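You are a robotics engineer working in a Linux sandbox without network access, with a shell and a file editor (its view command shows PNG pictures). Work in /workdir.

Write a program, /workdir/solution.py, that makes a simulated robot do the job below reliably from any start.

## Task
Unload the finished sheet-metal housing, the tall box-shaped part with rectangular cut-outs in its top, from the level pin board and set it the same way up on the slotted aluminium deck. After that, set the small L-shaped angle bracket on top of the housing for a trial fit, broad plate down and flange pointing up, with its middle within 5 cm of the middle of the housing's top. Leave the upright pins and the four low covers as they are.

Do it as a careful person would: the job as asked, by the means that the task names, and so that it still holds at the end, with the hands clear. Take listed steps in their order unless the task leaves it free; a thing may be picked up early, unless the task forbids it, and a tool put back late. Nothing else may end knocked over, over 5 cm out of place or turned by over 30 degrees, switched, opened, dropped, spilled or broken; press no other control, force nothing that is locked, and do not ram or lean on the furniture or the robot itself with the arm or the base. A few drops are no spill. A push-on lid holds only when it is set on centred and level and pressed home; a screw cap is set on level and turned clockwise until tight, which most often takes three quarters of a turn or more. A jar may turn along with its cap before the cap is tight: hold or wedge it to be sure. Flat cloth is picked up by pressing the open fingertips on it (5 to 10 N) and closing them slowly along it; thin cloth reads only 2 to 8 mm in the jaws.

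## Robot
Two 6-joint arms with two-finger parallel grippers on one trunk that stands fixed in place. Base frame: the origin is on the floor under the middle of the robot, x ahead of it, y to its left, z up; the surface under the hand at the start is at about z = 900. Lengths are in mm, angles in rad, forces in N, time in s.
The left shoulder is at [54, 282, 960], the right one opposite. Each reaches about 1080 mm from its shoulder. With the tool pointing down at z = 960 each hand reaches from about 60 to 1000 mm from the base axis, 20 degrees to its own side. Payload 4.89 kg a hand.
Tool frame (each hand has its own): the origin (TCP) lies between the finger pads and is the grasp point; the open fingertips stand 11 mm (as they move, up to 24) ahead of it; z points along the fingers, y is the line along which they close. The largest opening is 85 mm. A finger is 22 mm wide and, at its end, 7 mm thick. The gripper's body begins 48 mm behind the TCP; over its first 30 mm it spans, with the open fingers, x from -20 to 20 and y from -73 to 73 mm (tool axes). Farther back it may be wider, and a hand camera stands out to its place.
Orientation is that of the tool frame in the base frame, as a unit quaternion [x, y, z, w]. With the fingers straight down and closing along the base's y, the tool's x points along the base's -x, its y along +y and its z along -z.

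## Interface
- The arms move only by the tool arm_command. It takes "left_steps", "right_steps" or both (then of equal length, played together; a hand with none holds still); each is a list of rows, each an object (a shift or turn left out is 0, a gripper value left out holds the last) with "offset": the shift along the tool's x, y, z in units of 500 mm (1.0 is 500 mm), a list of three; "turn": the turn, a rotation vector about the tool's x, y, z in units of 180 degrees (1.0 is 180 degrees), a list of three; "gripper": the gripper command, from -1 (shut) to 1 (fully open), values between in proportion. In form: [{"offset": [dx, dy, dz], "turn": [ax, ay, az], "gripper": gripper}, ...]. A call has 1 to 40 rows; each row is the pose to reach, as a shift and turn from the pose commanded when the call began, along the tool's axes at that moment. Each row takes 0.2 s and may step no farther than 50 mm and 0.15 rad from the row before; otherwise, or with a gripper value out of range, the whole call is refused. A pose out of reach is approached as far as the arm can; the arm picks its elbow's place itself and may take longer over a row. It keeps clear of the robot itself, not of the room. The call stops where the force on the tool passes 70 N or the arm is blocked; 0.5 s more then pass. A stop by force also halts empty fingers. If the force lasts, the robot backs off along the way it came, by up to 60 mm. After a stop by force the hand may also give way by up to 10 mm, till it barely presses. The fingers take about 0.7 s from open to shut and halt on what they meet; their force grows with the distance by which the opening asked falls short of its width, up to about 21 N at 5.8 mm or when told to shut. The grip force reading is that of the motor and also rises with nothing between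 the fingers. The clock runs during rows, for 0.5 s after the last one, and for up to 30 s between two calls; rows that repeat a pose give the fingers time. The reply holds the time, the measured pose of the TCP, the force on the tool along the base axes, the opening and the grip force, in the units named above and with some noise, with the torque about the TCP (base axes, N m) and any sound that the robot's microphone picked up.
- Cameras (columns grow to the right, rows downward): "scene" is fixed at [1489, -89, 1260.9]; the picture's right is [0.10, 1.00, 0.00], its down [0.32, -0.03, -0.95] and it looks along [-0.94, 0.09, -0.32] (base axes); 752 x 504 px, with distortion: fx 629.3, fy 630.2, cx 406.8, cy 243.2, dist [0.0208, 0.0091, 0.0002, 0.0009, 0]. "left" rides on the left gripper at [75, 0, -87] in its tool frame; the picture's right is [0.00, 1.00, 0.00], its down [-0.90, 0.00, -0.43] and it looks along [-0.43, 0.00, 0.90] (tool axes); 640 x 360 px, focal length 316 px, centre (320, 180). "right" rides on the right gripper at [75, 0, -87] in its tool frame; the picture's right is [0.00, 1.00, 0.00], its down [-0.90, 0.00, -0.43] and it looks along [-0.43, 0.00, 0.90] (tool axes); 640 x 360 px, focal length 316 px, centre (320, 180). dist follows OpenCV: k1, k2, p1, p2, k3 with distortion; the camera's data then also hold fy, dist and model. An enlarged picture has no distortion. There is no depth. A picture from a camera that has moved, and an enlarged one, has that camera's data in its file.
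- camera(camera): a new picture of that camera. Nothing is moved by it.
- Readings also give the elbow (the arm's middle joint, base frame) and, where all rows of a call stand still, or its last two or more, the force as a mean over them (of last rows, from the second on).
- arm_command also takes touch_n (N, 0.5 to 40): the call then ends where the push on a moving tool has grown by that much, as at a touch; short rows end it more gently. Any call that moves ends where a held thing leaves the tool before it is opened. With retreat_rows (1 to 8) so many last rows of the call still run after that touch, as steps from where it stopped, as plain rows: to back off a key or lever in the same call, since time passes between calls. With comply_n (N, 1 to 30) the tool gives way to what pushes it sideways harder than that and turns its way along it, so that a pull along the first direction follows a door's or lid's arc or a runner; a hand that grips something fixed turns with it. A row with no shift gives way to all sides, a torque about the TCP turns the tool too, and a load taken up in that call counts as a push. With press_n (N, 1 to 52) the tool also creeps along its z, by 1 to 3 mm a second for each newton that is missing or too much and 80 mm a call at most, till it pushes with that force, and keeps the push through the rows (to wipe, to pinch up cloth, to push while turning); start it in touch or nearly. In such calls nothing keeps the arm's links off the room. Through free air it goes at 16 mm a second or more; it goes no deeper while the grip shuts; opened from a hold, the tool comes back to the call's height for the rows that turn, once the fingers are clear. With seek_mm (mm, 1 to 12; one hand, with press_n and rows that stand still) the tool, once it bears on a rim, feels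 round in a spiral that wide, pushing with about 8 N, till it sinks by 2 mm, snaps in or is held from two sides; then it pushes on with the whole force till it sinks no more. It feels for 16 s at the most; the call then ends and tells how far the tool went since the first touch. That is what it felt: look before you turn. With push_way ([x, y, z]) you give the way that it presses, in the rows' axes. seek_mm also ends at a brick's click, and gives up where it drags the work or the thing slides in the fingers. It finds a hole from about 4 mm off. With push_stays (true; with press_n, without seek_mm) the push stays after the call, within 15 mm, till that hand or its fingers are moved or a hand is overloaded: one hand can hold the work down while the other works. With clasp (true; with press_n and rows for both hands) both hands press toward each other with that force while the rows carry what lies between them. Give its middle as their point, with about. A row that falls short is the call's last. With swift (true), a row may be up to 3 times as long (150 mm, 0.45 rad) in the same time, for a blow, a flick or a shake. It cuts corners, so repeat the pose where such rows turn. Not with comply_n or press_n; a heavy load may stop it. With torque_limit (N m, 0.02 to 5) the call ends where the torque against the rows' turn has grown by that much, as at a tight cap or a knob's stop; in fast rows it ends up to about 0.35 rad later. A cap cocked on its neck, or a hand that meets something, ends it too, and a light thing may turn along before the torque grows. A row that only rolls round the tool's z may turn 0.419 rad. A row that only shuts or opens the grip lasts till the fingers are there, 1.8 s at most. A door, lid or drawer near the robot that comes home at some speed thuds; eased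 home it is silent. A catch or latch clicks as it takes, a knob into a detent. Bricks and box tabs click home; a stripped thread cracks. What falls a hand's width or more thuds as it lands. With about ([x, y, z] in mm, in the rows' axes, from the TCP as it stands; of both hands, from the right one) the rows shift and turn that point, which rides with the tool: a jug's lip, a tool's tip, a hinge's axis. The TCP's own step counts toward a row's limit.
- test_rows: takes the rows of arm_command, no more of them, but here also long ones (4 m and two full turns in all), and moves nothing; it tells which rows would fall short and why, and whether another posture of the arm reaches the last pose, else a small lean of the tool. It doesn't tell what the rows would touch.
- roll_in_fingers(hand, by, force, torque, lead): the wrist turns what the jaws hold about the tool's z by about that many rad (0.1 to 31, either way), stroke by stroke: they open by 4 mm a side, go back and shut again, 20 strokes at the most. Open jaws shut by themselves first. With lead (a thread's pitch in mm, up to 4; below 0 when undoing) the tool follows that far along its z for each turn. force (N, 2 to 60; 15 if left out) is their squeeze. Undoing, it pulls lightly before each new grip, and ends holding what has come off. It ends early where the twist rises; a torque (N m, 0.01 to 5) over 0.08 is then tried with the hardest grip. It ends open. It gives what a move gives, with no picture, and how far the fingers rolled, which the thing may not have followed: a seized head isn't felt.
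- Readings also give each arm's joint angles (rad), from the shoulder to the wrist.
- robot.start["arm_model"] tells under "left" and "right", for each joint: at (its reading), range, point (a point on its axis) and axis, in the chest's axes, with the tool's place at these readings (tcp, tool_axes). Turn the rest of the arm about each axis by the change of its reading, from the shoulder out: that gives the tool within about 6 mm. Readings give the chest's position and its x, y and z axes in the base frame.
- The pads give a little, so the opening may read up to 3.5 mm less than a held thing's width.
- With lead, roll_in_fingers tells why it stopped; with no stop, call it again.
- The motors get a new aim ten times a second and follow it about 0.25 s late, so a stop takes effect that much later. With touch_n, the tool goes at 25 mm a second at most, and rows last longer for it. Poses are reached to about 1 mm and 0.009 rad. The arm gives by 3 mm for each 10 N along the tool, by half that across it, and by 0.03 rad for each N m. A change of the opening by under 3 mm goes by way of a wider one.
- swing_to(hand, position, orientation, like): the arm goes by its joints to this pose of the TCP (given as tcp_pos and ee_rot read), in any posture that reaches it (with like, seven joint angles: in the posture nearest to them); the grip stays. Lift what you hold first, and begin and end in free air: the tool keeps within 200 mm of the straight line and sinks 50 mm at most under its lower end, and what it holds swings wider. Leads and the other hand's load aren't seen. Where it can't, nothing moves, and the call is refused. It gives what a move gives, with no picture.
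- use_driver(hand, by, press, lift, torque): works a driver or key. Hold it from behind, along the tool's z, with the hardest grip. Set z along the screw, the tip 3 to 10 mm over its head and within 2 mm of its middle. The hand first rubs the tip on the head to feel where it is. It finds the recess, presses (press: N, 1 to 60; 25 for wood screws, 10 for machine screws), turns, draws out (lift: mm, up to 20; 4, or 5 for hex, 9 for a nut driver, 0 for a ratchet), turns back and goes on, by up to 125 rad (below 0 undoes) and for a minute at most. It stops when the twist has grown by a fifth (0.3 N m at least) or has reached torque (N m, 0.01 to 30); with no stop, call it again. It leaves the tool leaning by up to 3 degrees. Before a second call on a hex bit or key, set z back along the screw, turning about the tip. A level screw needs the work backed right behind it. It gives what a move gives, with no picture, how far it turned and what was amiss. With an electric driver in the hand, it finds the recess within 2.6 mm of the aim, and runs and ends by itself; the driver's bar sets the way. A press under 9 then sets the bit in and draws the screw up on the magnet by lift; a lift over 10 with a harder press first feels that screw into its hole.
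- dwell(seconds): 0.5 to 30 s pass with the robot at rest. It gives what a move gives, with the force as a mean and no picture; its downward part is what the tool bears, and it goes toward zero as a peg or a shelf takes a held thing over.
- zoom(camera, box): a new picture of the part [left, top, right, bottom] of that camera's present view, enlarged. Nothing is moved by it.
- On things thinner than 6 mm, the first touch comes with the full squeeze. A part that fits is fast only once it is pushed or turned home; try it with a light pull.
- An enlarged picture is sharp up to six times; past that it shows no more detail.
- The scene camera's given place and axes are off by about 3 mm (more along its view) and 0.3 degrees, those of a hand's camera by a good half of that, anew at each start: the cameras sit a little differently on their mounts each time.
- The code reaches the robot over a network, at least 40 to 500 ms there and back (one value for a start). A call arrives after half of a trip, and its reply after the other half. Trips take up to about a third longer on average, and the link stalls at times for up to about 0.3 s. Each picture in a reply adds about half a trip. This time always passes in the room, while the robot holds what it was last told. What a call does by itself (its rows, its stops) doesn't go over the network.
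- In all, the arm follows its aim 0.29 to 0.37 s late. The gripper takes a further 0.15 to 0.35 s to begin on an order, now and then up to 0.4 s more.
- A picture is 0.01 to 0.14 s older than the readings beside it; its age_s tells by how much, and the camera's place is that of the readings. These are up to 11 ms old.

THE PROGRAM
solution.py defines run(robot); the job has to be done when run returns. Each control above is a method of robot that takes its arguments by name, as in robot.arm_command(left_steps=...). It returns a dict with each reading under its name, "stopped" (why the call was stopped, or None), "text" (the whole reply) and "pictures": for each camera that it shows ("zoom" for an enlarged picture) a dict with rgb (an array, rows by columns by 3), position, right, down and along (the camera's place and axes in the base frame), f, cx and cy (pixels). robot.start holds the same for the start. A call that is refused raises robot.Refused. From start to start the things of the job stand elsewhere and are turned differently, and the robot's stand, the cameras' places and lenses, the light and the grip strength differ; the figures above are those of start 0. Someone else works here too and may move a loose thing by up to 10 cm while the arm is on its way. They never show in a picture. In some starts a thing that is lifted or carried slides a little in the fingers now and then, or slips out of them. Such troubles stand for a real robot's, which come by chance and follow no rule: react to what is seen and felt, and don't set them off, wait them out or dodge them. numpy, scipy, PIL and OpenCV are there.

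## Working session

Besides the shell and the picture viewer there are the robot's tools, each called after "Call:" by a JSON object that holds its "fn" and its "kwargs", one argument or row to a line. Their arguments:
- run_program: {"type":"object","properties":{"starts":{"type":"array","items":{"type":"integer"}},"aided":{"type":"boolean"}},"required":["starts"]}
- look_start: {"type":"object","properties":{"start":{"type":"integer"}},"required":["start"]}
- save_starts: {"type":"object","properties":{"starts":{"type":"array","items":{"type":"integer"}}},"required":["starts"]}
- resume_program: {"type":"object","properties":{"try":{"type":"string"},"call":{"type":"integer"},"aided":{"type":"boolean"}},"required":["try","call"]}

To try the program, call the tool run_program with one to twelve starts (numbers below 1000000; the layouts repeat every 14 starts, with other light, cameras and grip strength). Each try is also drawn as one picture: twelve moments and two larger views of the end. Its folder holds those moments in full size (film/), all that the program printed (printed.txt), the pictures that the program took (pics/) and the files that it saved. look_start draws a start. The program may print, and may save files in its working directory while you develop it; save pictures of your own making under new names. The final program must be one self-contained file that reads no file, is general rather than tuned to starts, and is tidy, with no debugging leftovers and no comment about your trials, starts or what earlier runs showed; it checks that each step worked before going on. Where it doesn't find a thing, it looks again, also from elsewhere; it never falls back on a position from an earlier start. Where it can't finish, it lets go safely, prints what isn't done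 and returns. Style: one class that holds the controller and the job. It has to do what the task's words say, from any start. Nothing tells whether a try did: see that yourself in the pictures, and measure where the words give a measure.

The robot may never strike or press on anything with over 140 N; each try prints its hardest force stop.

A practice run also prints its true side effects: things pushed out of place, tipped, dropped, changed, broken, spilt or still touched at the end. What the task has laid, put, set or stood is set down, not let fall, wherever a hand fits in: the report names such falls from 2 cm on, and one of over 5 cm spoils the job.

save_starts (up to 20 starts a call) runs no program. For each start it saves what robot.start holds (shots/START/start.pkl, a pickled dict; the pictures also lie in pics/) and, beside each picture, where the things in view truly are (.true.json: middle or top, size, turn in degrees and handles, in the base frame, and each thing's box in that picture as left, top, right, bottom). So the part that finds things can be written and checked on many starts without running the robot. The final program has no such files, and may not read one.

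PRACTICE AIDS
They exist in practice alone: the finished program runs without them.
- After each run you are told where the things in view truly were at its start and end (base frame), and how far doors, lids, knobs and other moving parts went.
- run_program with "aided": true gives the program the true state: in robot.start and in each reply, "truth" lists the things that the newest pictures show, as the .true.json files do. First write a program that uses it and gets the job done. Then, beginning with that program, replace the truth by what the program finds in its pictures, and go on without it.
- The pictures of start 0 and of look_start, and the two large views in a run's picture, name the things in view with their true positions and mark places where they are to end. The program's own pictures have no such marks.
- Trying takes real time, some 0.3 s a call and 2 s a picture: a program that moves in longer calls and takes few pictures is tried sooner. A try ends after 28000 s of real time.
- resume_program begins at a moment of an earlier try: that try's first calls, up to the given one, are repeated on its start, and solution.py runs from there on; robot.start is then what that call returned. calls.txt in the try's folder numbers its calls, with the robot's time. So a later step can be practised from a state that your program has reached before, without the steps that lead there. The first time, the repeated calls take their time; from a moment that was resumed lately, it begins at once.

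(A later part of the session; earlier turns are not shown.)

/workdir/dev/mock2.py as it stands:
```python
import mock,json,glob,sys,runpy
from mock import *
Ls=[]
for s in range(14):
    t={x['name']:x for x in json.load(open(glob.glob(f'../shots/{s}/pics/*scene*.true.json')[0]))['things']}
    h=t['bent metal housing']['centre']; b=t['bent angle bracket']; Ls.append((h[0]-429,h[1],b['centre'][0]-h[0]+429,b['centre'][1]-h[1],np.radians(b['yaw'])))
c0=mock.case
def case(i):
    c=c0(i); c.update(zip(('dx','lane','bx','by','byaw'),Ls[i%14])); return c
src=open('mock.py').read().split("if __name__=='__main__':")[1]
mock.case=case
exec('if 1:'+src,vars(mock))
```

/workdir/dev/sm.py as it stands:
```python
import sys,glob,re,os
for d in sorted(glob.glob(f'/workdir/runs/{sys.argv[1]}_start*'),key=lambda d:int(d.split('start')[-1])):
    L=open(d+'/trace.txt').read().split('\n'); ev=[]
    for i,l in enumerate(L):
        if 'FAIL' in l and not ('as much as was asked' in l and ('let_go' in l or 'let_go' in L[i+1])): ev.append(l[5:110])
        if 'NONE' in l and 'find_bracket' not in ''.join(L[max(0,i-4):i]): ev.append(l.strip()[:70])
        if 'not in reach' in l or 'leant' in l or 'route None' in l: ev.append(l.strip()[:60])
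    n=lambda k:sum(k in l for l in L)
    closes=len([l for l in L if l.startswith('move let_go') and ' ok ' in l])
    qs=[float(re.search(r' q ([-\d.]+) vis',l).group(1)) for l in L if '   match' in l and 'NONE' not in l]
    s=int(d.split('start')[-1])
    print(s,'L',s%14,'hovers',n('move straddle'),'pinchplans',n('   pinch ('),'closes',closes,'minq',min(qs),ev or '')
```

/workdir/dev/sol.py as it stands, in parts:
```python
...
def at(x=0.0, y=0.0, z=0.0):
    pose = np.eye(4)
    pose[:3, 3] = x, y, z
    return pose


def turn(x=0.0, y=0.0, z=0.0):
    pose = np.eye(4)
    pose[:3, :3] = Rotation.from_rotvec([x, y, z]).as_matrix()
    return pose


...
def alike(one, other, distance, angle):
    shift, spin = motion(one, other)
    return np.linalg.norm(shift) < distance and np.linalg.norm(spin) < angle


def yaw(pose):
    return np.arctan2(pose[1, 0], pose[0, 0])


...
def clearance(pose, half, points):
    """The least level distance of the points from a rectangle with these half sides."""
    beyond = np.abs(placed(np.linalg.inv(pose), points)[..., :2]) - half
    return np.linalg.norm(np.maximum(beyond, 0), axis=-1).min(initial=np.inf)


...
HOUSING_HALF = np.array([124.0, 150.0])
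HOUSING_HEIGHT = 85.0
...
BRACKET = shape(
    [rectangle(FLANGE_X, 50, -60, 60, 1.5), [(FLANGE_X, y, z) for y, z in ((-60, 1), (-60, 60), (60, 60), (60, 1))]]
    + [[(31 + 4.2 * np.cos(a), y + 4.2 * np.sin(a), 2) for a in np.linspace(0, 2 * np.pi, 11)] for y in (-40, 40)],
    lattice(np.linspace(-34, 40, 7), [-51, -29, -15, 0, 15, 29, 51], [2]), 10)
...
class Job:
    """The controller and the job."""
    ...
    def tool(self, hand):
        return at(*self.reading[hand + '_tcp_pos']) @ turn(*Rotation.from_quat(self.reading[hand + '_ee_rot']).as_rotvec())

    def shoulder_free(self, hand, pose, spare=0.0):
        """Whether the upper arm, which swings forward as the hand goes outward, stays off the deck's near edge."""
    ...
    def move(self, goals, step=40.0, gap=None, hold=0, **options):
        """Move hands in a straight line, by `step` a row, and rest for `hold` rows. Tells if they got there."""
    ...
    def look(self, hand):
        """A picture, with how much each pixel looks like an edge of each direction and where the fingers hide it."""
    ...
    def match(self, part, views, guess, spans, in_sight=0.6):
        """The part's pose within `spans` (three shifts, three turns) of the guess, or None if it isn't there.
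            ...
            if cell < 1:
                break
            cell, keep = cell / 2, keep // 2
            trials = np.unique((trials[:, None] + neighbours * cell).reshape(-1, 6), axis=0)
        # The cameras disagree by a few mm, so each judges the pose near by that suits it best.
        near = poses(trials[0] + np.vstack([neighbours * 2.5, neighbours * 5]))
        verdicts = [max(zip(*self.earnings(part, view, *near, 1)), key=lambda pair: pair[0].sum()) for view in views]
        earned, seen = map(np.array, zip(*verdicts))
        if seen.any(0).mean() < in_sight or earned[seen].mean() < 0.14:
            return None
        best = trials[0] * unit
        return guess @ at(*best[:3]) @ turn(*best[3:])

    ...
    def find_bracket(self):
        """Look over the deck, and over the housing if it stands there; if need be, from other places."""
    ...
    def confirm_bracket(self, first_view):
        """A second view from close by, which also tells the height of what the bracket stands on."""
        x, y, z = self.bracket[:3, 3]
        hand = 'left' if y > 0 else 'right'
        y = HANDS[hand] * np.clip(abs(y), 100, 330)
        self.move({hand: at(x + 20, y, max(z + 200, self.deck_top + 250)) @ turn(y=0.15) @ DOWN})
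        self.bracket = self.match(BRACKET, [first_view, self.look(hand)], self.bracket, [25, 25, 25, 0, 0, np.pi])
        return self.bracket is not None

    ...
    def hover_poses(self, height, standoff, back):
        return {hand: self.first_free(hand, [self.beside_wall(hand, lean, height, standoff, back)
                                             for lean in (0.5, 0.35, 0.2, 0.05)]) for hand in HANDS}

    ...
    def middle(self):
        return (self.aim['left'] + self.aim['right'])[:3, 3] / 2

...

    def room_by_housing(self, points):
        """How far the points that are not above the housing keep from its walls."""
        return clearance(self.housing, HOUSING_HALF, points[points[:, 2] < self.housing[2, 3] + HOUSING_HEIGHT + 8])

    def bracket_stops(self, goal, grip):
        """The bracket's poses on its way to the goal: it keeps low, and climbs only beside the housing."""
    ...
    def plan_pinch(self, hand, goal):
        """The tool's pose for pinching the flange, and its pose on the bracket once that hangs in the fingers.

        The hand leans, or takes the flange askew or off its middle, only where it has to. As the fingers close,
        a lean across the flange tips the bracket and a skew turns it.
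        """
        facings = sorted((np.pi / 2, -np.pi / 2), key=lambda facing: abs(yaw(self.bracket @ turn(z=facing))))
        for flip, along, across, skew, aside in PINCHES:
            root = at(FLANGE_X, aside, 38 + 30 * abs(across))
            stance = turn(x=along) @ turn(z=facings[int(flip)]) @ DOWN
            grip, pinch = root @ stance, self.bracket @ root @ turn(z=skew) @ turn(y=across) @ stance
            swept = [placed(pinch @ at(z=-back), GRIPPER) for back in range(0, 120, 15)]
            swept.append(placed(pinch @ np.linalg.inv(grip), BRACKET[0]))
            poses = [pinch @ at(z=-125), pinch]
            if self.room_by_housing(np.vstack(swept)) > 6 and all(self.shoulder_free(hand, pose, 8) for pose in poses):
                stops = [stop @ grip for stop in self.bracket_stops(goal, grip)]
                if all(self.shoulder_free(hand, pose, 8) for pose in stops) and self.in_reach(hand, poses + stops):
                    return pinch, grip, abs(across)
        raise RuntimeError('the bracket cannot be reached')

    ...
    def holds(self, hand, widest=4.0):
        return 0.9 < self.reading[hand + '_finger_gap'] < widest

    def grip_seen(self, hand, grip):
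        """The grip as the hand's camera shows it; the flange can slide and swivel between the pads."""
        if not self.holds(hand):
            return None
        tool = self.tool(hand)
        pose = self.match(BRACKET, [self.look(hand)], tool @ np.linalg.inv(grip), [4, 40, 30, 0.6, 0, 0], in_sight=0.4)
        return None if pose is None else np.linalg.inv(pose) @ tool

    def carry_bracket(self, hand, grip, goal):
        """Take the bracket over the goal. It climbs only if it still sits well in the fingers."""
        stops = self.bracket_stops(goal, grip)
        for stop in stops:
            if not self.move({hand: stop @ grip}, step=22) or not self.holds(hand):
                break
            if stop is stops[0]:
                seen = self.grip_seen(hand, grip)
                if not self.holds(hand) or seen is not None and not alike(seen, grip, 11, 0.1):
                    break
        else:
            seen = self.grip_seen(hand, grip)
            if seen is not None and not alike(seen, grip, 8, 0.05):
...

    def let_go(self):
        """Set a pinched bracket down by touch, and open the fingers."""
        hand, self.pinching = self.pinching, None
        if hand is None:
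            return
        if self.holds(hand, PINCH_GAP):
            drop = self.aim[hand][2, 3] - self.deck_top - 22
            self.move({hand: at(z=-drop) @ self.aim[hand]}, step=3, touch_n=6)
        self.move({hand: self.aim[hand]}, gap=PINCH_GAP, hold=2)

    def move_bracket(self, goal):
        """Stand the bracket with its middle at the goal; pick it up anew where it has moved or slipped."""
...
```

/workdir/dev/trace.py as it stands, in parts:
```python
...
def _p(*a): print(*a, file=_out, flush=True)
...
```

```bash
cd /workdir; python3 - <<'E'
s=open('dev/sol.py').read()
def rep(a,b):
    global s
    assert s.count(a)==1,(s.count(a),a)
    s=s.replace(a,b)
rep("earned[seen].mean() < 0.14","earned[seen].mean() < 0.17")
rep('''        self.bracket = self.match(BRACKET, [first_view, self.look(hand)], self.bracket, [25, 25, 25, 0, 0, np.pi])
''','''        views = [first_view, self.look(hand)]
        self.bracket = self.match(BRACKET, views, self.bracket, [25, 25, 25, 0, 0, np.pi], in_sight=0.9)
''')
rep('''    def room_by_housing(self, points):''','''    def on_housing(self, pose):
        return clearance(self.housing, HOUSING_HALF, pose[:3, 3]) == 0

    def room_by_housing(self, points):''')
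rep('''            poses = [pinch @ at(z=-125), pinch]
            if self.room_by_housing(np.vstack(swept)) > 6 and all(self.shoulder_free(hand, pose, 8) for pose in poses):
''','''            clear = self.on_housing(self.bracket) or self.room_by_housing(np.vstack(swept)) > 6
            poses = [pinch @ at(z=-125), pinch]
            if clear and all(self.shoulder_free(hand, pose, 8) for pose in poses):
''')
i=s.index("    def grip_seen"); j=s.index("    def let_go")
s=s[:i]+'''    def grip_seen(self, hand, grip):
        """The grip as the hand's camera shows it; the flange can slide and swivel between the pads."""
        tool = self.tool(hand)
        pose = self.match(BRACKET, [self.look(hand)], tool @ np.linalg.inv(grip), [4, 33, 41, 0.6, 0, 0], in_sight=0.4)
        return grip if pose is None else np.linalg.inv(pose) @ tool

    def carry_bracket(self, hand, grip, goal):
        """Take the bracket over the goal, or only as far as it sits well in the fingers."""
        for stop in self.bracket_stops(goal, grip):
            if not self.move({hand: stop @ grip}, step=22) or not self.holds(hand):
                break
            seen = self.grip_seen(hand, grip)
            if not alike(seen, grip, 11, 0.08):
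                grip = seen
                self.move({hand: stop @ grip}, step=10)
                break
        self.bracket = at(*(self.aim[hand] @ np.linalg.inv(grip))[:3, 3]) @ turn(z=yaw(self.bracket))
        self.bracket[2, 3] = self.housing[2, 3] + HOUSING_HEIGHT if self.on_housing(self.bracket) else self.deck_top

'''+s[j:]
open('dev/sol.py','w').write(s)
E
cat > dev/top.py <<'E'

# ==== practice only: first set the bracket off the middle, so that it has to be picked up on the housing ====
_fit = Job.fit_bracket
def _off(self):
    self.move_bracket(self.housing[:3, 3] + [40, -60, HOUSING_HEIGHT]); _p('OFF'); self.find_bracket()
    return _fit(self)
Job.fit_bracket = _off
E
cat dev/sol.py dev/trace.py dev/top.py > solution.py
```

```text
(no output)
```

Call:
{"fn": "run_program", "kwargs": {
  "starts": [5,6,8]
}}

```text
start 5: the program ran to its end; ended at 164 s after 94 calls; force stops 0; side effects: none; picture: runs/017_start5/film.png
truly, at the start (base frame, mm): bent metal housing middle [939.0, 63.0, 867.0], turned 90.0 degrees; slotted aluminium deck top [510.0, 180.0, 900.0], turned 90.0 degrees; bent angle bracket middle [631.0, -233.0, 930.0], turned 148.0 degrees
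truly, at the end (base frame, mm): bent metal housing middle [561.0, 83.0, 942.0], turned 90.0 degrees; bent angle bracket middle [561.0, 88.0, 1015.0], turned 148.0 degrees
truly, parts that move: clipped blank flange turns from -100 (shut) to 100 (open) degrees: -0 at the start, -0 to -0 on the way, -0 at the end
Done: the housing stands on the deck, with the bracket 6 mm from the middle of its top.

start 6: the program ran to its end; ended at 170 s after 98 calls; force stops 0; side effects: none; picture: runs/017_start6/film.png
truly, at the start (base frame, mm): bent metal housing middle [839.0, 13.0, 867.0], turned 90.0 degrees; slotted aluminium deck top [410.0, 130.0, 900.0], turned 90.0 degrees; bent angle bracket middle [445.0, -406.0, 930.0], turned -11.0 degrees
truly, at the end (base frame, mm): bent metal housing middle [458.0, 13.0, 942.0], turned 90.0 degrees; slotted aluminium deck top [410.0, 130.0, 900.0], turned 90.0 degrees; bent angle bracket middle [459.0, 18.0, 1015.0], turned -11.0 degrees
truly, parts that move: clipped blank flange turns from -100 (shut) to 100 (open) degrees: -0 at the start, -0 to -0 on the way, -0 at the end
Done: the housing stands on the deck, with the bracket 3 mm from the middle of its top.

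start 8: the program ran to its end; ended at 180 s after 87 calls; force stops 0; side effects: none; picture: runs/017_start8/film.png
truly, at the start (base frame, mm): bent metal housing middle [889.0, 63.0, 867.0], turned 90.0 degrees; slotted aluminium deck top [460.0, 180.0, 900.0], turned 90.0 degrees; bent angle bracket middle [408.0, -102.0, 930.0], turned -68.0 degrees
truly, at the end (base frame, mm): bent metal housing middle [526.0, 142.0, 942.0], turned 90.0 degrees; bent angle bracket middle [529.0, 144.0, 1015.0], turned -70.0 degrees
truly, parts that move: clipped blank flange turns from -100 (shut) to 100 (open) degrees: -0 at the start, -0 to -0 on the way, -0 at the end
Done: the housing stands on the deck, with the bracket 3 mm from the middle of its top.
```

```bash
cd /workdir; python3 dev/sm.py 017; for s in 5 6 8; do echo == $s; awk '/OFF/{f=1} f' runs/017_start$s/trace.txt | grep "match\|pinch (" | cut -c1-110; done
```

```text
5 L 5 hovers 4 pinchplans 3 closes 3 minq 0.18 
6 L 6 hovers 4 pinchplans 3 closes 3 minq 0.25 
8 L 8 hovers 4 pinchplans 3 closes 2 minq 0.23 
== 5
   match B 1 ([621.6, 75.6, 896.0], [0.0, 0.0, 149.1]) q 0.18 vis 1.00 0.9s pic 20
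   match B 1 ('NONE', [631.0, 81.0, 913.0]) q 0.16 vis 1.00 0.1s pic 20
   match B 1 ([598.5, 30.1, 981.8], [0.0, 0.0, 148.6]) q 0.33 vis 1.00 0.2s pic 20
   match B 1 ([598.9, 31.7, 979.8], [0.0, 0.0, 148.6]) q 0.33 vis 1.00 0.1s pic 20
   match B 2 ([599.3, 28.5, 983.3], [0.0, 0.0, 148.6]) q 0.29 vis 1.00 0.4s pic 21
   pinch ([641.1, 2.9, 1021.3], [-88.0, 157.0, 0.0]) lean [0.0, 0.0, -1.0] 0.0
   match B 1 ([599.3, 26.7, 983.3], [0.0, 0.0, 148.6]) q 0.32 vis 1.00 0.5s pic 22
   match B 1 ([599.3, 26.7, 984.3], [0.0, 0.0, 148.0]) q 0.34 vis 0.91 0.4s pic 23
   match B 1 ([561.0, 87.0, 999.1], [0.1, -0.1, 147.9]) q 0.32 vis 0.67 0.3s pic 24
   match B 1 ([560.3, 87.8, 982.8], [0.0, 0.0, 148.0]) q 0.32 vis 1.00 0.4s pic 25
   match H 2 ([560.5, 82.1, 897.8], [0.0, 0.0, -0.2]) q 0.31 vis 0.92 0.9s pic 27
   match B 2 ([559.9, 88.0, 984.3], [0.0, 0.0, 147.5]) q 0.28 vis 1.00 0.6s pic 27
== 6
   match B 1 ('NONE', [509.0, -7.0, 907.0]) q 0.17 vis 1.00 1.1s pic 20
   match B 1 ([500.3, -39.5, 986.3], [0.0, 0.0, -10.8]) q 0.34 vis 1.00 0.2s pic 20
   match B 1 ([500.3, -39.5, 986.3], [0.0, 0.0, -10.8]) q 0.34 vis 1.00 0.1s pic 20
   match B 2 ([499.4, -41.4, 989.3], [0.0, 0.0, -10.8]) q 0.34 vis 1.00 0.5s pic 21
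   pinch ([451.3, -32.2, 1027.3], [-114.7, 138.7, 0.0]) lean [0.0, 0.0, -1.0] 0.0
   match B 1 ([500.6, -43.2, 987.3], [0.0, 0.0, -11.3]) q 0.34 vis 1.00 0.5s pic 22
   match B 1 ([500.6, -43.2, 987.8], [0.0, 0.0, -10.8]) q 0.37 vis 0.88 0.4s pic 23
   match B 1 ([456.8, 11.3, 988.8], [0.5, -0.1, -10.9]) q 0.32 vis 0.74 0.5s pic 24
   match B 1 ([458.0, 15.2, 991.3], [0.0, 0.0, -10.8]) q 0.31 vis 1.00 0.4s pic 25
   match H 2 ([454.3, 13.0, 902.8], [0.0, 0.0, -0.0]) q 0.30 vis 0.88 0.8s pic 27
   match B 2 ([455.1, 16.3, 988.3], [0.0, 0.0, -11.3]) q 0.31 vis 1.00 0.6s pic 27
== 8
   match B 1 ('NONE', [336.0, -591.0, 898.0]) q 0.31 vis 0.34 1.3s pic 19
   match B 1 ([565.5, 82.8, 984.2], [0.0, 0.0, -70.5]) q 0.23 vis 0.88 0.3s pic 19
   match B 1 ([564.3, 80.2, 987.2], [0.0, 0.0, -70.0]) q 0.23 vis 0.88 0.1s pic 19
   match B 2 ([567.0, 80.2, 987.8], [0.0, 0.0, -71.1]) q 0.27 vis 1.00 0.3s pic 20
   pinch ([551.1, 126.5, 1025.8], [-29.6, 177.6, 0.0]) lean [0.0, 0.0, -1.0] 0.0
   match B 1 ([566.5, 81.6, 981.2], [0.0, 0.0, -70.5]) q 0.31 vis 1.00 0.5s pic 21
   match B 1 ([566.0, 81.4, 981.8], [0.0, 0.0, -70.5]) q 0.35 vis 0.90 0.6s pic 22
   match B 1 ([526.9, 143.4, 984.4], [-0.0, 0.0, -70.3]) q 0.39 vis 0.72 0.4s pic 23
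   match B 1 ([527.5, 143.2, 983.8], [0.0, 0.0, -70.5]) q 0.31 vis 1.00 0.5s pic 24
   match H 2 ([526.3, 141.6, 901.2], [0.0, 0.0, 0.2]) q 0.27 vis 0.88 0.8s pic 26
   match B 2 ([528.0, 143.4, 985.2], [0.0, 0.0, -70.0]) q 0.25 vis 1.00 0.6s pic 26
```

```bash
cd /workdir; for s in 6 8; do echo == $s; awk '/stand_by/{f=1} f' runs/017_start$s/trace.txt | sed 's/\[(.stopped.*)\] |/|/; s/the force on the tool changed.*the c/touch/' | grep -A1 " g[0-9]\.[0-9] " | grep -v "^--\|g4[78]" | cut -c1-135; done
```

```text
== 6
move pinch_bracket t 93.4 ok   | r [395.1, -397.9, 945.1] F[-0.1, -0.7, -0.5] g1.9 N14.8 q-0.122
move pinch_bracket t 95.0 ok   | r [395.4, -396.9, 963.9] F[-0.4, 0.0, 0.4] g3.7 N1.9 q-0.119
move carry_bracket t 97.6 ok   | r [422.1, -217.9, 963.8] F[0.0, 0.1, 0.2] g2.0 N15.0 q0.335
   match B 1 ([470.4, -228.0, 905.2], [-0.1, 0.1, -11.0]) q 0.38 vis 0.59 0.3s pic 12
move carry_bracket t 99.4 ok   | r [421.8, -218.4, 982.9] F[-0.1, 0.8, -0.5] g2.0 N15.7 q0.333
move let_go t 101.1 FAIL stopped in row 5 (right hand): the force on the tool changed by as much as was asked; the  | r [422.4, -217.7,
move pinch_bracket t 115.9 ok   | r [422.8, -219.9, 940.0] F[0.8, 0.7, -0.3] g2.0 N15.5 q0.176
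move pinch_bracket t 117.5 ok   | r [422.9, -219.0, 957.7] F[-0.6, 0.1, -0.9] g2.0 N15.2 q0.178
move carry_bracket t 118.5 ok   | r [423.8, -219.5, 958.4] F[0.0, 0.5, -0.5] g2.0 N15.3 q0.176
   match B 1 ([473.1, -228.4, 921.0], [0.5, -0.1, -10.8]) q 0.34 vis 0.67 0.4s pic 16
move carry_bracket t 120.9 ok   | r [422.0, -219.8, 1048.5] F[0.2, -0.7, -1.1] g2.0 N14.7 q0.178
   match B 1 ([471.2, -228.8, 1011.6], [0.3, -0.1, -10.8]) q 0.37 vis 0.67 0.4s pic 17
move carry_bracket t 124.1 ok   | r [450.1, -35.4, 1049.4] F[-0.4, 0.0, -1.2] g2.0 N15.1 q0.532
   match B 1 ([497.7, -45.0, 1014.0], [-0.1, -0.1, -10.8]) q 0.30 vis 0.66 0.5s pic 18
move move t 127.8 FAIL stopped in row 12 (right hand): the force on the tool changed by as much as was asked; the | r [450.9, -35.2, 10
move let_go t 127.8 FAIL stopped in row 12 (right hand): the force on the tool changed by as much as was asked; the | r [450.9, -35.2, 
move pinch_bracket t 153.8 ok   | r [452.2, -33.9, 1025.4] F[0.1, -0.6, 1.1] g1.8 N14.9 q0.531
move pinch_bracket t 155.4 ok   | r [453.0, -34.6, 1044.4] F[-0.5, 1.0, -1.3] g1.8 N15.2 q0.529
move carry_bracket t 157.0 ok   | r [409.1, 25.6, 1041.7] F[0.6, -0.3, -0.6] g1.8 N15.1 q0.668
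   match B 1 ([456.8, 11.3, 988.8], [0.5, -0.1, -10.9]) q 0.32 vis 0.74 0.5s pic 24
move carry_bracket t 158.9 ok   | r [410.8, 29.3, 1057.2] F[0.3, 0.1, -1.2] g1.8 N15.4 q0.672
move move t 161.2 FAIL stopped in row 8 (right hand): the force on the tool changed by as much as was asked; the  | r [411.3, 29.8, 104
move let_go t 161.2 FAIL stopped in row 8 (right hand): the force on the tool changed by as much as was asked; the  | r [411.3, 29.8, 1
== 8
move pinch_bracket t 110.8 ok   | r [329.2, -89.4, 935.1] F[0.6, -0.1, -0.9] g2.0 N19.1 q0.567
move pinch_bracket t 112.5 ok   | r [327.8, -90.1, 952.1] F[0.0, 0.3, -1.1] g2.0 N19.3 q0.567
move carry_bracket t 114.1 ok   | r [365.2, -52.6, 953.7] F[-0.5, 0.8, -0.7] g2.0 N18.9 q0.592
   match B 1 ([380.3, -99.1, 915.6], [0.5, -0.2, -70.8]) q 0.32 vis 0.67 0.4s pic 15
move carry_bracket t 117.2 ok   | r [365.4, -53.3, 1046.2] F[-0.3, -0.1, 0.5] g2.0 N19.1 q0.592
   match B 1 ([380.5, -99.9, 1009.2], [-0.1, 0.1, -70.8]) q 0.33 vis 0.67 0.3s pic 16
move carry_bracket t 121.6 ok   | r [551.0, 128.8, 1047.1] F[-0.6, -0.1, -1.4] g2.0 N18.8 q0.658
   match B 1 ([566.1, 82.3, 1009.5], [0.0, 0.2, -70.8]) q 0.34 vis 0.67 0.5s pic 17
move move t 126.2 FAIL stopped in row 12 (right hand): the force on the tool changed by as much as was asked; the | r [550.3, 128.6, 10
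move let_go t 126.2 FAIL stopped in row 12 (right hand): the force on the tool changed by as much as was asked; the | r [550.3, 128.6, 
move pinch_bracket t 160.4 ok   | r [549.7, 126.9, 1019.7] F[-0.6, -0.6, 1.9] g1.9 N18.9 q0.658
move pinch_bracket t 162.2 ok   | r [550.1, 127.8, 1037.5] F[-0.3, 0.4, 0.1] g1.9 N19.4 q0.658
move carry_bracket t 164.1 ok   | r [510.4, 189.5, 1039.4] F[0.3, -0.5, -1.5] g1.9 N18.7 q0.757
   match B 1 ([526.9, 143.4, 984.4], [-0.0, 0.0, -70.3]) q 0.39 vis 0.72 0.4s pic 23
move carry_bracket t 166.6 ok   | r [511.2, 189.4, 1057.5] F[0.1, 0.2, -1.1] g1.9 N18.7 q0.756
move move t 169.6 FAIL stopped in row 10 (right hand): the force on the tool changed by as much as was asked; the | r [511.4, 189.4, 10
move let_go t 169.6 FAIL stopped in row 10 (right hand): the force on the tool changed by as much as was asked; the | r [511.4, 189.4, 
```

```bash
cd /workdir/dev; export OMP_NUM_THREADS=1; (timeout 560 python3 mock2.py 0 1000 > m_a.txt &  timeout 560 python3 mock.py 200 1200 > m_b.txt; wait); cat m_a.txt m_b.txt; awk 'length>125{print FILENAME": "FNR": "length}' sol.py; python3 -m pyflakes sol.py 2>&1 | head
```

```text
Counter({'Done': 999, '(the bracket cannot be reached).': 1}) Counter({('travel', 'right'): -6, ('carry', 'right'): -8}) [42. 49. 56. 61.]
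(the bracket cannot be reached).
   (204, 460, 63, -52, -165, -68, [-30.0, 91.0], [493.0, -82.0], [520.0, 143.0])
Counter({'Done': 994, '(the bracket cannot be reached).': 5, '(the housing could not be carried over).': 1}) Counter({('fit_bracket', 'right'): -4, ('move_bracket', 'right'): -5, ('rise', 'right'): -45}) [42. 49. 57. 61.]
(the bracket cannot be reached).
   (250, 410, 13, -95, -472, 118, [-19.0, 62.0], [293.0, -532.0], [453.0, 73.0])
   (434, 410, 13, 2, -478, -108, [-24.0, 44.0], [403.0, -541.0], [455.0, 53.0])
   (826, 410, 13, 21, -468, 53, None, [496.0, -503.0], [458.0, 13.0])
   (848, 410, 13, -129, -466, 77, [-27.0, -74.0], [281.0, -453.0], [453.0, -57.0])
   (849, 410, 13, -155, -191, -169, None, [296.0, -139.0], [488.0, 13.0])
(the housing could not be carried over).
   (1163, 410, 113, 4, -249, 103, [-16.0, 97.0], [414.0, -136.0], [823.0, 210.0])
sol.py: 387: 126
python3.13: No module named pyflakes
```

```bash
cd /workdir/dev; sed -n '/# ---- The housing/,$p' sol.py | sed -n '10,30p;48,72p'; sed -n '/def on_housing/,/def move_bracket/p' sol.py
```

```text
        quarters = round(yaw(self.housing) / (np.pi / 2))
        return self.housing @ turn(z=-quarters * np.pi / 2), HOUSING_HALF[::-1 if quarters % 2 else 1]

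    def beside_wall(self, hand, lean, height, standoff, back=0.0):
        """An open hand that leans toward its side wall of the housing, with the fingertips `standoff` from it."""
        body, half = self.squared()
        side, tips = HANDS[hand], 11 * (np.sin(lean) + np.cos(lean))
        return (body @ at(-back, side * (half[1] + tips + standoff), height)
                @ turn(y=-0.2) @ turn(x=-side * lean) @ turn(z=side * np.pi / 2) @ DOWN)

    def hover_poses(self, height, standoff, back):
        return {hand: self.first_free(hand, [self.beside_wall(hand, lean, height, standoff, back)
                                             for lean in (0.5, 0.35, 0.2, 0.05)]) for hand in HANDS}

    def clasp_poses(self, standoff):
        return {hand: self.beside_wall(hand, *STANCES[hand][self.cramped[hand]], standoff) for hand in HANDS}

    def plan_route(self):
        """The shifts that take the housing onto the deck, past the bracket; None if there is no room.

        It goes nearly straight up between the pins and the deck's edge, and keeps near the lane that it stood in.
    def straddle_housing(self):
        """Bring the hands down beside the housing, looking on the way.

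        False if it wasn't where it had been, or if a hand met something; that hand then changes its stance.
        """
        if not alike(self.aim['left'], self.hover_poses(195, 20, 0)['left'], 200, 0.6):
            self.travel(self.hover_poses(275, 20, 200), gap=85)
        for height, standoff, back in ((195, 20, 20), (128, 14, 0)):
            self.travel(self.hover_poses(height, standoff, back), step=25)
            last, seen = self.housing, self.follow(HOUSING, [self.look(hand) for hand in HANDS], self.housing)
            if seen is not None:
                self.housing = seen
            elif back:
                self.find_housing()
            if seen is None or not alike(last, seen, 10, 0.03):
                self.rise(last[2, 3] + 195 - self.deck_top)
                return False
        if self.move(self.clasp_poses(14), step=10, touch_n=8):
            return True
        for hand in HANDS:
            self.cramped[hand] ^= f'{hand} hand' in (self.reading['stopped'] or '')
        self.rise(115)
        return False

    def middle(self):
    def on_housing(self, pose):
        return clearance(self.housing, HOUSING_HALF, pose[:3, 3]) == 0

    def room_by_housing(self, points):
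        """How far the points that are not above the housing keep from its walls."""
        return clearance(self.housing, HOUSING_HALF, points[points[:, 2] < self.housing[2, 3] + HOUSING_HEIGHT + 8])

    def bracket_stops(self, goal, grip):
        """The bracket's poses on its way to the goal: it keeps low, and climbs only beside the housing."""
        way = np.subtract(goal, self.bracket[:3, 3])
        low = at(z=CARRY_HEIGHT) @ self.bracket
        if way[2] < HOUSING_HEIGHT / 2:
            return [at(*way) @ low]
        carried = np.vstack([BRACKET[0], placed(grip, GRIPPER)])
        foot = low
        for share in np.linspace(0, 1, 80):
            pose = at(*way[:2] * share) @ low
            if self.room_by_housing(placed(pose, carried)) < 25:
                break
            foot = pose
        return [foot, at(z=way[2] + 7) @ foot, at(*way) @ at(z=7) @ low]

    def plan_pinch(self, hand, goal):
        """The tool's pose for pinching the flange, and its pose on the bracket once that hangs in the fingers.

        The hand leans, or takes the flange askew or off its middle, only where it has to. As the fingers close,
        a lean across the flange tips the bracket and a skew turns it.
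        """
        facings = sorted((np.pi / 2, -np.pi / 2), key=lambda facing: abs(yaw(self.bracket @ turn(z=facing))))
        for flip, along, across, skew, aside in PINCHES:
            root = at(FLANGE_X, aside, 38 + 30 * abs(across))
            stance = turn(x=along) @ turn(z=facings[int(flip)]) @ DOWN
            grip, pinch = root @ stance, self.bracket @ root @ turn(z=skew) @ turn(y=across) @ stance
            swept = [placed(pinch @ at(z=-back), GRIPPER) for back in range(0, 120, 15)]
            swept.append(placed(pinch @ np.linalg.inv(grip), BRACKET[0]))
            clear = self.on_housing(self.bracket) or self.room_by_housing(np.vstack(swept)) > 6
            poses = [pinch @ at(z=-125), pinch]
            if clear and all(self.shoulder_free(hand, pose, 8) for pose in poses):
                stops = [stop @ grip for stop in self.bracket_stops(goal, grip)]
                if all(self.shoulder_free(hand, pose, 8) for pose in stops) and self.in_reach(hand, poses + stops):
                    return pinch, grip, abs(across)
        raise RuntimeError('the bracket cannot be reached')

    def pinch_bracket(self, hand, goal):
        """Come down on the flange, looking on the way, and lift it. Gives the grip, or None if that failed."""
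        pinch, grip, tipped = self.plan_pinch(hand, goal)
        for back in (125, 56):
            self.travel({hand: pinch @ at(z=-back)}, step=30, gap=PINCH_GAP)
            last, self.bracket = self.bracket, self.follow(BRACKET, [self.look(hand)], self.bracket)
            if self.bracket is None or not alike(last, self.bracket, 11, 0.06):
                return None
            pinch = self.bracket @ np.linalg.inv(last) @ pinch
        if not self.move({hand: pinch}, step=10, touch_n=6):
            return None
        self.pinching = hand
        self.move({hand: pinch}, gap=0, hold=2)
        if self.move({hand: at(z=CARRY_HEIGHT + 100 * tipped) @ pinch}, step=6) and self.holds(hand):
            return grip
        self.bracket = None
        return None

    def holds(self, hand, widest=4.0):
        return 0.9 < self.reading[hand + '_finger_gap'] < widest

    def grip_seen(self, hand, grip):
        """The grip as the hand's camera shows it; the flange can slide and swivel between the pads."""
        tool = self.tool(hand)
        pose = self.match(BRACKET, [self.look(hand)], tool @ np.linalg.inv(grip), [4, 33, 41, 0.6, 0, 0], in_sight=0.4)
        return grip if pose is None else np.linalg.inv(pose) @ tool

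    def carry_bracket(self, hand, grip, goal):
        """Take the bracket over the goal, or only as far as it sits well in the fingers."""
        for stop in self.bracket_stops(goal, grip):
            if not self.move({hand: stop @ grip}, step=22) or not self.holds(hand):
                break
            seen = self.grip_seen(hand, grip)
            if not alike(seen, grip, 11, 0.08):
                grip = seen
                self.move({hand: stop @ grip}, step=10)
                break
        self.bracket = at(*(self.aim[hand] @ np.linalg.inv(grip))[:3, 3]) @ turn(z=yaw(self.bracket))
        self.bracket[2, 3] = self.housing[2, 3] + HOUSING_HEIGHT if self.on_housing(self.bracket) else self.deck_top

    def let_go(self):
        """Set a pinched bracket down by touch, and open the fingers."""
        hand, self.pinching = self.pinching, None
        if hand is None:
            return
        if self.holds(hand, PINCH_GAP):
            drop = self.aim[hand][2, 3] - self.deck_top - 22
            self.move({hand: at(z=-drop) @ self.aim[hand]}, step=3, touch_n=6)
        self.move({hand: self.aim[hand]}, gap=PINCH_GAP, hold=2)

    def move_bracket(self, goal):
```

```bash
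cd /workdir/dev; python3 - <<'E'
s=open('sol.py').read()
def rep(a,b):
    global s
    assert s.count(a)==1,(s.count(a),a)
    s=s.replace(a,b)
rep('''        """An open hand that leans toward its side wall of the housing, with the fingertips `standoff` from it."""
''','''        """An open hand that leans toward its side wall of the housing, with the fingertips `standoff` from it.

        To save reach, it also points a little forward and keeps a little short of the wall's middle.
        """
''')
rep("at(-back, side * (half[1] + tips + standoff), height)","at(-10 - back, side * (half[1] + tips + standoff), height)")
rep("self.hover_poses(275, 20, 200)","self.hover_poses(275, 20, 190)")
rep("((195, 20, 20), (128, 14, 0))","((195, 20, 15), (128, 14, 0))")
rep('''        return at(*self.reading[hand + '_tcp_pos']) @ turn(*Rotation.from_quat(self.reading[hand + '_ee_rot']).as_rotvec())
''','''        spin = Rotation.from_quat(self.reading[hand + '_ee_rot']).as_rotvec()
        return at(*self.reading[hand + '_tcp_pos']) @ turn(*spin)
''')
open('sol.py','w').write(s)
E
awk 'length>120{print FNR": "$0}' sol.py
```

```text
391:             route = [np.array(shift) for shift in ((-back / 2, 0, 12), (-back, 0, up), (-back - 30, landing[1], up), landing)]
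```

```bash
cd /workdir/dev; python3 - <<'E'
s=open('sol.py').read()
a="route = [np.array(shift) for shift in ((-back / 2, 0, 12), (-back, 0, up), (-back - 30, landing[1], up), landing)]"
assert a in s
s=s.replace(a,"route = np.array([(-back / 2, 0, 12), (-back, 0, up), (-back - 30, landing[1], up), landing])")
open('sol.py','w').write(s)
E
export OMP_NUM_THREADS=1; (timeout 560 python3 mock2.py 0 1000 > m_a.txt &  timeout 560 python3 mock.py 200 1200 > m_b.txt; wait); head -1 m_a.txt m_b.txt; cd ..; cat dev/sol.py dev/trace.py > solution.py; cp dev/sol.py dev/sol_v3.py
```

```text
==> m_a.txt <==
Counter({'Done': 999, '(the bracket cannot be reached).': 1}) Counter() [42. 49. 56. 61.]

==> m_b.txt <==
Counter({'Done': 994, '(the bracket cannot be reached).': 5, '(the housing could not be carried over).': 1}) Counter({('fit_bracket', 'right'): -4, ('move_bracket', 'right'): -5, ('rise', 'right'): -45}) [42. 49. 57. 61.]
```

Call:
{"fn": "run_program", "kwargs": {
  "starts": [300,301,302,303,304,305,306,307,308,309,310,311]
}}

```text
start 300: the program ran to its end; ended at 114 s after 60 calls; force stops 0; side effects: none; picture: runs/018_start300/film.png
truly, at the start (base frame, mm): bent metal housing middle [839.0, 13.0, 867.0], turned 90.0 degrees; slotted aluminium deck top [410.0, 130.0, 900.0], turned 90.0 degrees; bent angle bracket middle [445.0, -406.0, 930.0], turned -11.0 degrees; bent metal cover middle [810.0, -532.0, 842.0], turned 90.0 degrees; gauge probe middle [585.0, -768.0, 1145.0], slid to -0.0 (shut 0.0, open 28.0)
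truly, at the end (base frame, mm): bent metal housing middle [459.0, 11.0, 942.0], turned 90.0 degrees; slotted aluminium deck top [410.0, 130.0, 900.0], turned 90.0 degrees; bent angle bracket middle [457.0, 15.0, 1015.0], turned -11.0 degrees
truly, parts that move: gauge probe slides from 0 (shut) to 28 (open) mm: -0 at the start, -0 to -0 on the way, -0 at the end; clipped blank flange turns from -100 (shut) to 100 (open) degrees: -0 at the start, -0 to -0 on the way, -0 at the end
Done: the housing stands on the deck, with the bracket 5 mm from the middle of its top.

start 301: the program ran to its end; ended at 132 s after 70 calls; force stops 0; side effects: none; picture: runs/018_start301/film.png
truly, at the start (base frame, mm): bent metal housing middle [889.0, 63.0, 867.0], turned 90.0 degrees; slotted aluminium deck top [460.0, 180.0, 900.0], turned 90.0 degrees; bent angle bracket middle [359.0, -185.0, 930.0], turned -97.0 degrees
truly, at the end (base frame, mm): bent metal housing middle [540.0, 123.0, 942.0], turned 90.0 degrees; bent angle bracket middle [542.0, 121.0, 1015.0], turned -97.0 degrees
truly, parts that move: clipped blank flange turns from -100 (shut) to 100 (open) degrees: -0 at the start, -0 to -0 on the way, -0 at the end
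Done: the housing stands on the deck, with the bracket 5 mm from the middle of its top.

start 302: the program ran to its end; ended at 138 s after 69 calls; force stops 0; side effects: none; picture: runs/018_start302/film.png
truly, at the start (base frame, mm): bent metal housing middle [889.0, 63.0, 867.0], turned 90.0 degrees; slotted aluminium deck top [460.0, 180.0, 900.0], turned 90.0 degrees; bent angle bracket middle [408.0, -102.0, 930.0], turned -68.0 degrees; clipped blank flange middle [896.0, 569.0, 958.0], turned to -0.0 degrees (shut -100.0, open 100.0)
truly, at the end (base frame, mm): bent metal housing middle [535.0, 134.0, 942.0], turned 87.0 degrees; bent angle bracket middle [535.0, 134.0, 1015.0], turned -68.0 degrees
truly, parts that move: clipped blank flange turns from -100 (shut) to 100 (open) degrees: -0 at the start, -0 to -0 on the way, -0 at the end
Done: the housing stands on the deck, with the bracket 2 mm from the middle of its top.

start 303: the program ran to its end; ended at 111 s after 57 calls; force stops 0; side effects: none; picture: runs/018_start303/film.png
truly, at the start (base frame, mm): bent metal housing middle [889.0, 63.0, 867.0], turned 90.0 degrees; slotted aluminium deck top [460.0, 180.0, 900.0], turned 90.0 degrees; bent angle bracket middle [407.0, -407.0, 930.0], turned 6.0 degrees
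truly, at the end (base frame, mm): bent metal housing middle [510.0, 64.0, 942.0], turned 90.0 degrees; bent angle bracket middle [513.0, 67.0, 1015.0], turned 7.0 degrees
truly, parts that move: gauge probe slides from 0 (shut) to 28 (open) mm: -0 at the start, -0 to -0 on the way, -0 at the end; clipped blank flange turns from -100 (shut) to 100 (open) degrees: -0 at the start, -0 to -0 on the way, -0 at the end
Done: the housing stands on the deck, with the bracket 6 mm from the middle of its top.

start 304: the program ran to its end; ended at 121 s after 59 calls; force stops 0; side effects: none; picture: runs/018_start304/film.png
truly, at the start (base frame, mm): bent metal housing middle [839.0, 63.0, 867.0], turned 90.0 degrees; slotted aluminium deck top [410.0, 180.0, 900.0], turned 90.0 degrees; bent angle bracket middle [604.0, -389.0, 930.0], turned 69.0 degrees
truly, at the end (base frame, mm): bent metal housing middle [461.0, 64.0, 942.0], turned 90.0 degrees; bent angle bracket middle [461.0, 67.0, 1015.0], turned 68.0 degrees
truly, parts that move: gauge probe slides from 0 (shut) to 28 (open) mm: -0 at the start, -0 to -0 on the way, -0 at the end; clipped blank flange turns from -100 (shut) to 100 (open) degrees: -0 at the start, -0 to -0 on the way, -0 at the end; gauge test button slides from 0 (shut) to 4 (open) mm: -0 at the start, -0 to -0 on the way, -0 at the end; gauge zero button slides from 0 (shut) to 4 (open) mm: -0 at the start, -0 to -0 on the way, -0 at the end
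Done: the housing stands on the deck, with the bracket 5 mm from the middle of its top.

start 305: the program ran to its end; ended at 114 s after 58 calls; force stops 0; side effects: none; picture: runs/018_start305/film.png
truly, at the start (base frame, mm): bent metal housing middle [939.0, 113.0, 867.0], turned 90.0 degrees; slotted aluminium deck top [510.0, 230.0, 900.0], turned 90.0 degrees; bent angle bracket middle [660.0, -124.0, 930.0], turned -30.0 degrees
truly, at the end (base frame, mm): bent metal housing middle [559.0, 195.0, 942.0], turned 90.0 degrees; bent angle bracket middle [557.0, 195.0, 1015.0], turned -29.0 degrees
truly, parts that move: clipped blank flange turns from -100 (shut) to 100 (open) degrees: -0 at the start, -0 to -0 on the way, -0 at the end
Done: the housing stands on the deck, with the bracket 4 mm from the middle of its top.

start 306: the program ran to its end; ended at 134 s after 61 calls; force stops 0; side effects: none; picture: runs/018_start306/film.png
truly, at the start (base frame, mm): bent metal housing middle [889.0, 63.0, 867.0], turned 90.0 degrees; slotted aluminium deck top [460.0, 180.0, 900.0], turned 90.0 degrees; bent angle bracket middle [291.0, -293.0, 930.0], turned -83.0 degrees
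truly, at the end (base frame, mm): bent metal housing middle [513.0, 61.0, 942.0], turned 90.0 degrees; bent angle bracket middle [516.0, 63.0, 1015.0], turned -83.0 degrees
truly, parts that move: clipped blank flange turns from -100 (shut) to 100 (open) degrees: -0 at the start, -0 to -0 on the way, -0 at the end
Done: the housing stands on the deck, with the bracket 3 mm from the middle of its top.

start 307: the program ran to its end; ended at 111 s after 59 calls; force stops 0; side effects: none; picture: runs/018_start307/film.png
truly, at the start (base frame, mm): bent metal housing middle [889.0, 63.0, 867.0], turned 90.0 degrees; slotted aluminium deck top [460.0, 180.0, 900.0], turned 90.0 degrees; bent angle bracket middle [578.0, -275.0, 930.0], turned 8.0 degrees
truly, at the end (base frame, mm): bent metal housing middle [512.0, 71.0, 942.0], turned 90.0 degrees; bent angle bracket middle [509.0, 74.0, 1015.0], turned 8.0 degrees
truly, parts that move: gauge probe slides from 0 (shut) to 28 (open) mm: -0 at the start, -0 to -0 on the way, -0 at the end; clipped blank flange turns from -100 (shut) to 100 (open) degrees: -0 at the start, -0 to -0 on the way, -0 at the end
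Done: the housing stands on the deck, with the bracket 4 mm from the middle of its top.

start 308: the program ran to its end; ended at 117 s after 68 calls; force stops 0; side effects: none; picture: runs/018_start308/film.png
truly, at the start (base frame, mm): bent metal housing middle [889.0, 13.0, 867.0], turned 90.0 degrees; slotted aluminium deck top [460.0, 130.0, 900.0], turned 90.0 degrees; bent angle bracket middle [351.0, -201.0, 930.0], turned -128.0 degrees
truly, at the end (base frame, mm): bent metal housing middle [539.0, 74.0, 942.0], turned 90.0 degrees; bent angle bracket middle [542.0, 76.0, 1015.0], turned -125.0 degrees
truly, parts that move: clipped blank flange turns from -100 (shut) to 100 (open) degrees: -0 at the start, -0 to -0 on the way, -0 at the end
Done: the housing stands on the deck, with the bracket 4 mm from the middle of its top.

start 309: the program ran to its end; ended at 125 s after 58 calls; force stops 0; side effects: none; picture: runs/018_start309/film.png
truly, at the start (base frame, mm): bent metal housing middle [889.0, 113.0, 867.0], turned 90.0 degrees; slotted aluminium deck top [460.0, 230.0, 900.0], turned 90.0 degrees; bent angle bracket middle [444.0, -308.0, 930.0], turned -177.0 degrees; locating pin middle [1027.0, 249.0, 964.0], turned 90.0 degrees
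truly, at the end (base frame, mm): bent metal housing middle [509.0, 111.0, 942.0], turned 90.0 degrees; bent angle bracket middle [511.0, 111.0, 1015.0], turned -177.0 degrees
truly, parts that move: clipped blank flange turns from -100 (shut) to 100 (open) degrees: -0 at the start, -0 to -0 on the way, -0 at the end
Done: the housing stands on the deck, with the bracket 4 mm from the middle of its top.

start 310: the program ran to its end; ended at 149 s after 83 calls; force stops 0; side effects: none; picture: runs/018_start310/film.png
truly, at the start (base frame, mm): bent metal housing middle [839.0, 63.0, 867.0], turned 90.0 degrees; slotted aluminium deck top [410.0, 180.0, 900.0], turned 90.0 degrees; bent angle bracket middle [426.0, -169.0, 930.0], turned -31.0 degrees
truly, at the end (base frame, mm): bent metal housing middle [459.0, 63.0, 942.0], turned 90.0 degrees; bent angle bracket middle [462.0, 68.0, 1015.0], turned -26.0 degrees
truly, parts that move: clipped blank flange turns from -100 (shut) to 100 (open) degrees: -0 at the start, -0 to -0 on the way, -0 at the end
Done: the housing stands on the deck, with the bracket 6 mm from the middle of its top.

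start 311: the program ran to its end; ended at 126 s after 58 calls; force stops 0; side effects: none; picture: runs/018_start311/film.png
truly, at the start (base frame, mm): bent metal housing middle [939.0, 13.0, 867.0], turned 90.0 degrees; slotted aluminium deck top [510.0, 130.0, 900.0], turned 90.0 degrees; bent angle bracket middle [537.0, -439.0, 930.0], turned 159.0 degrees
truly, at the end (base frame, mm): bent metal housing middle [559.0, 13.0, 942.0], turned 90.0 degrees; bent angle bracket middle [560.0, 8.0, 1015.0], turned 159.0 degrees
truly, parts that move: clipped blank flange turns from -100 (shut) to 100 (open) degrees: -0 at the start, -0 to -0 on the way, -0 at the end; gauge test button slides from 0 (shut) to 4 (open) mm: -0 at the start, -0 to -0 on the way, -0 at the end; gauge zero button slides from 0 (shut) to 4 (open) mm: -0 at the start, -0 to -0 on the way, -0 at the end
Done: the housing stands on the deck, with the bracket 6 mm from the middle of its top.
```

```bash
cd /workdir; python3 dev/sm.py 018
```

```text
300 L 6 hovers 4 pinchplans 1 closes 1 minq 0.25 
301 L 7 hovers 4 pinchplans 2 closes 1 minq 0.25 
302 L 8 hovers 7 pinchplans 1 closes 1 minq 0.26 ["match H 2 ('NONE', [850.0, 33.0, 822.0]) q 0.40 vis 0.59 1.0s pic 7"]
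303 L 9 hovers 4 pinchplans 1 closes 1 minq 0.27 
304 L 10 hovers 4 pinchplans 1 closes 1 minq 0.27 
305 L 11 hovers 4 pinchplans 1 closes 1 minq 0.29 
306 L 12 hovers 4 pinchplans 1 closes 1 minq 0.21 
307 L 13 hovers 4 pinchplans 1 closes 1 minq 0.24 
308 L 0 hovers 4 pinchplans 2 closes 1 minq 0.22 
309 L 1 hovers 4 pinchplans 1 closes 1 minq 0.23 
310 L 2 hovers 4 pinchplans 3 closes 2 minq 0.31 ['route None 0.0s']
311 L 3 hovers 4 pinchplans 1 closes 1 minq 0.22 
```

```bash
cd /workdir; cmp dev/sol.py dev/sol_v3.py && cat dev/sol.py dev/trace.py | cmp - solution.py && echo same; ls runs | tail -2
```

```text
same
018_start310
018_start311
```

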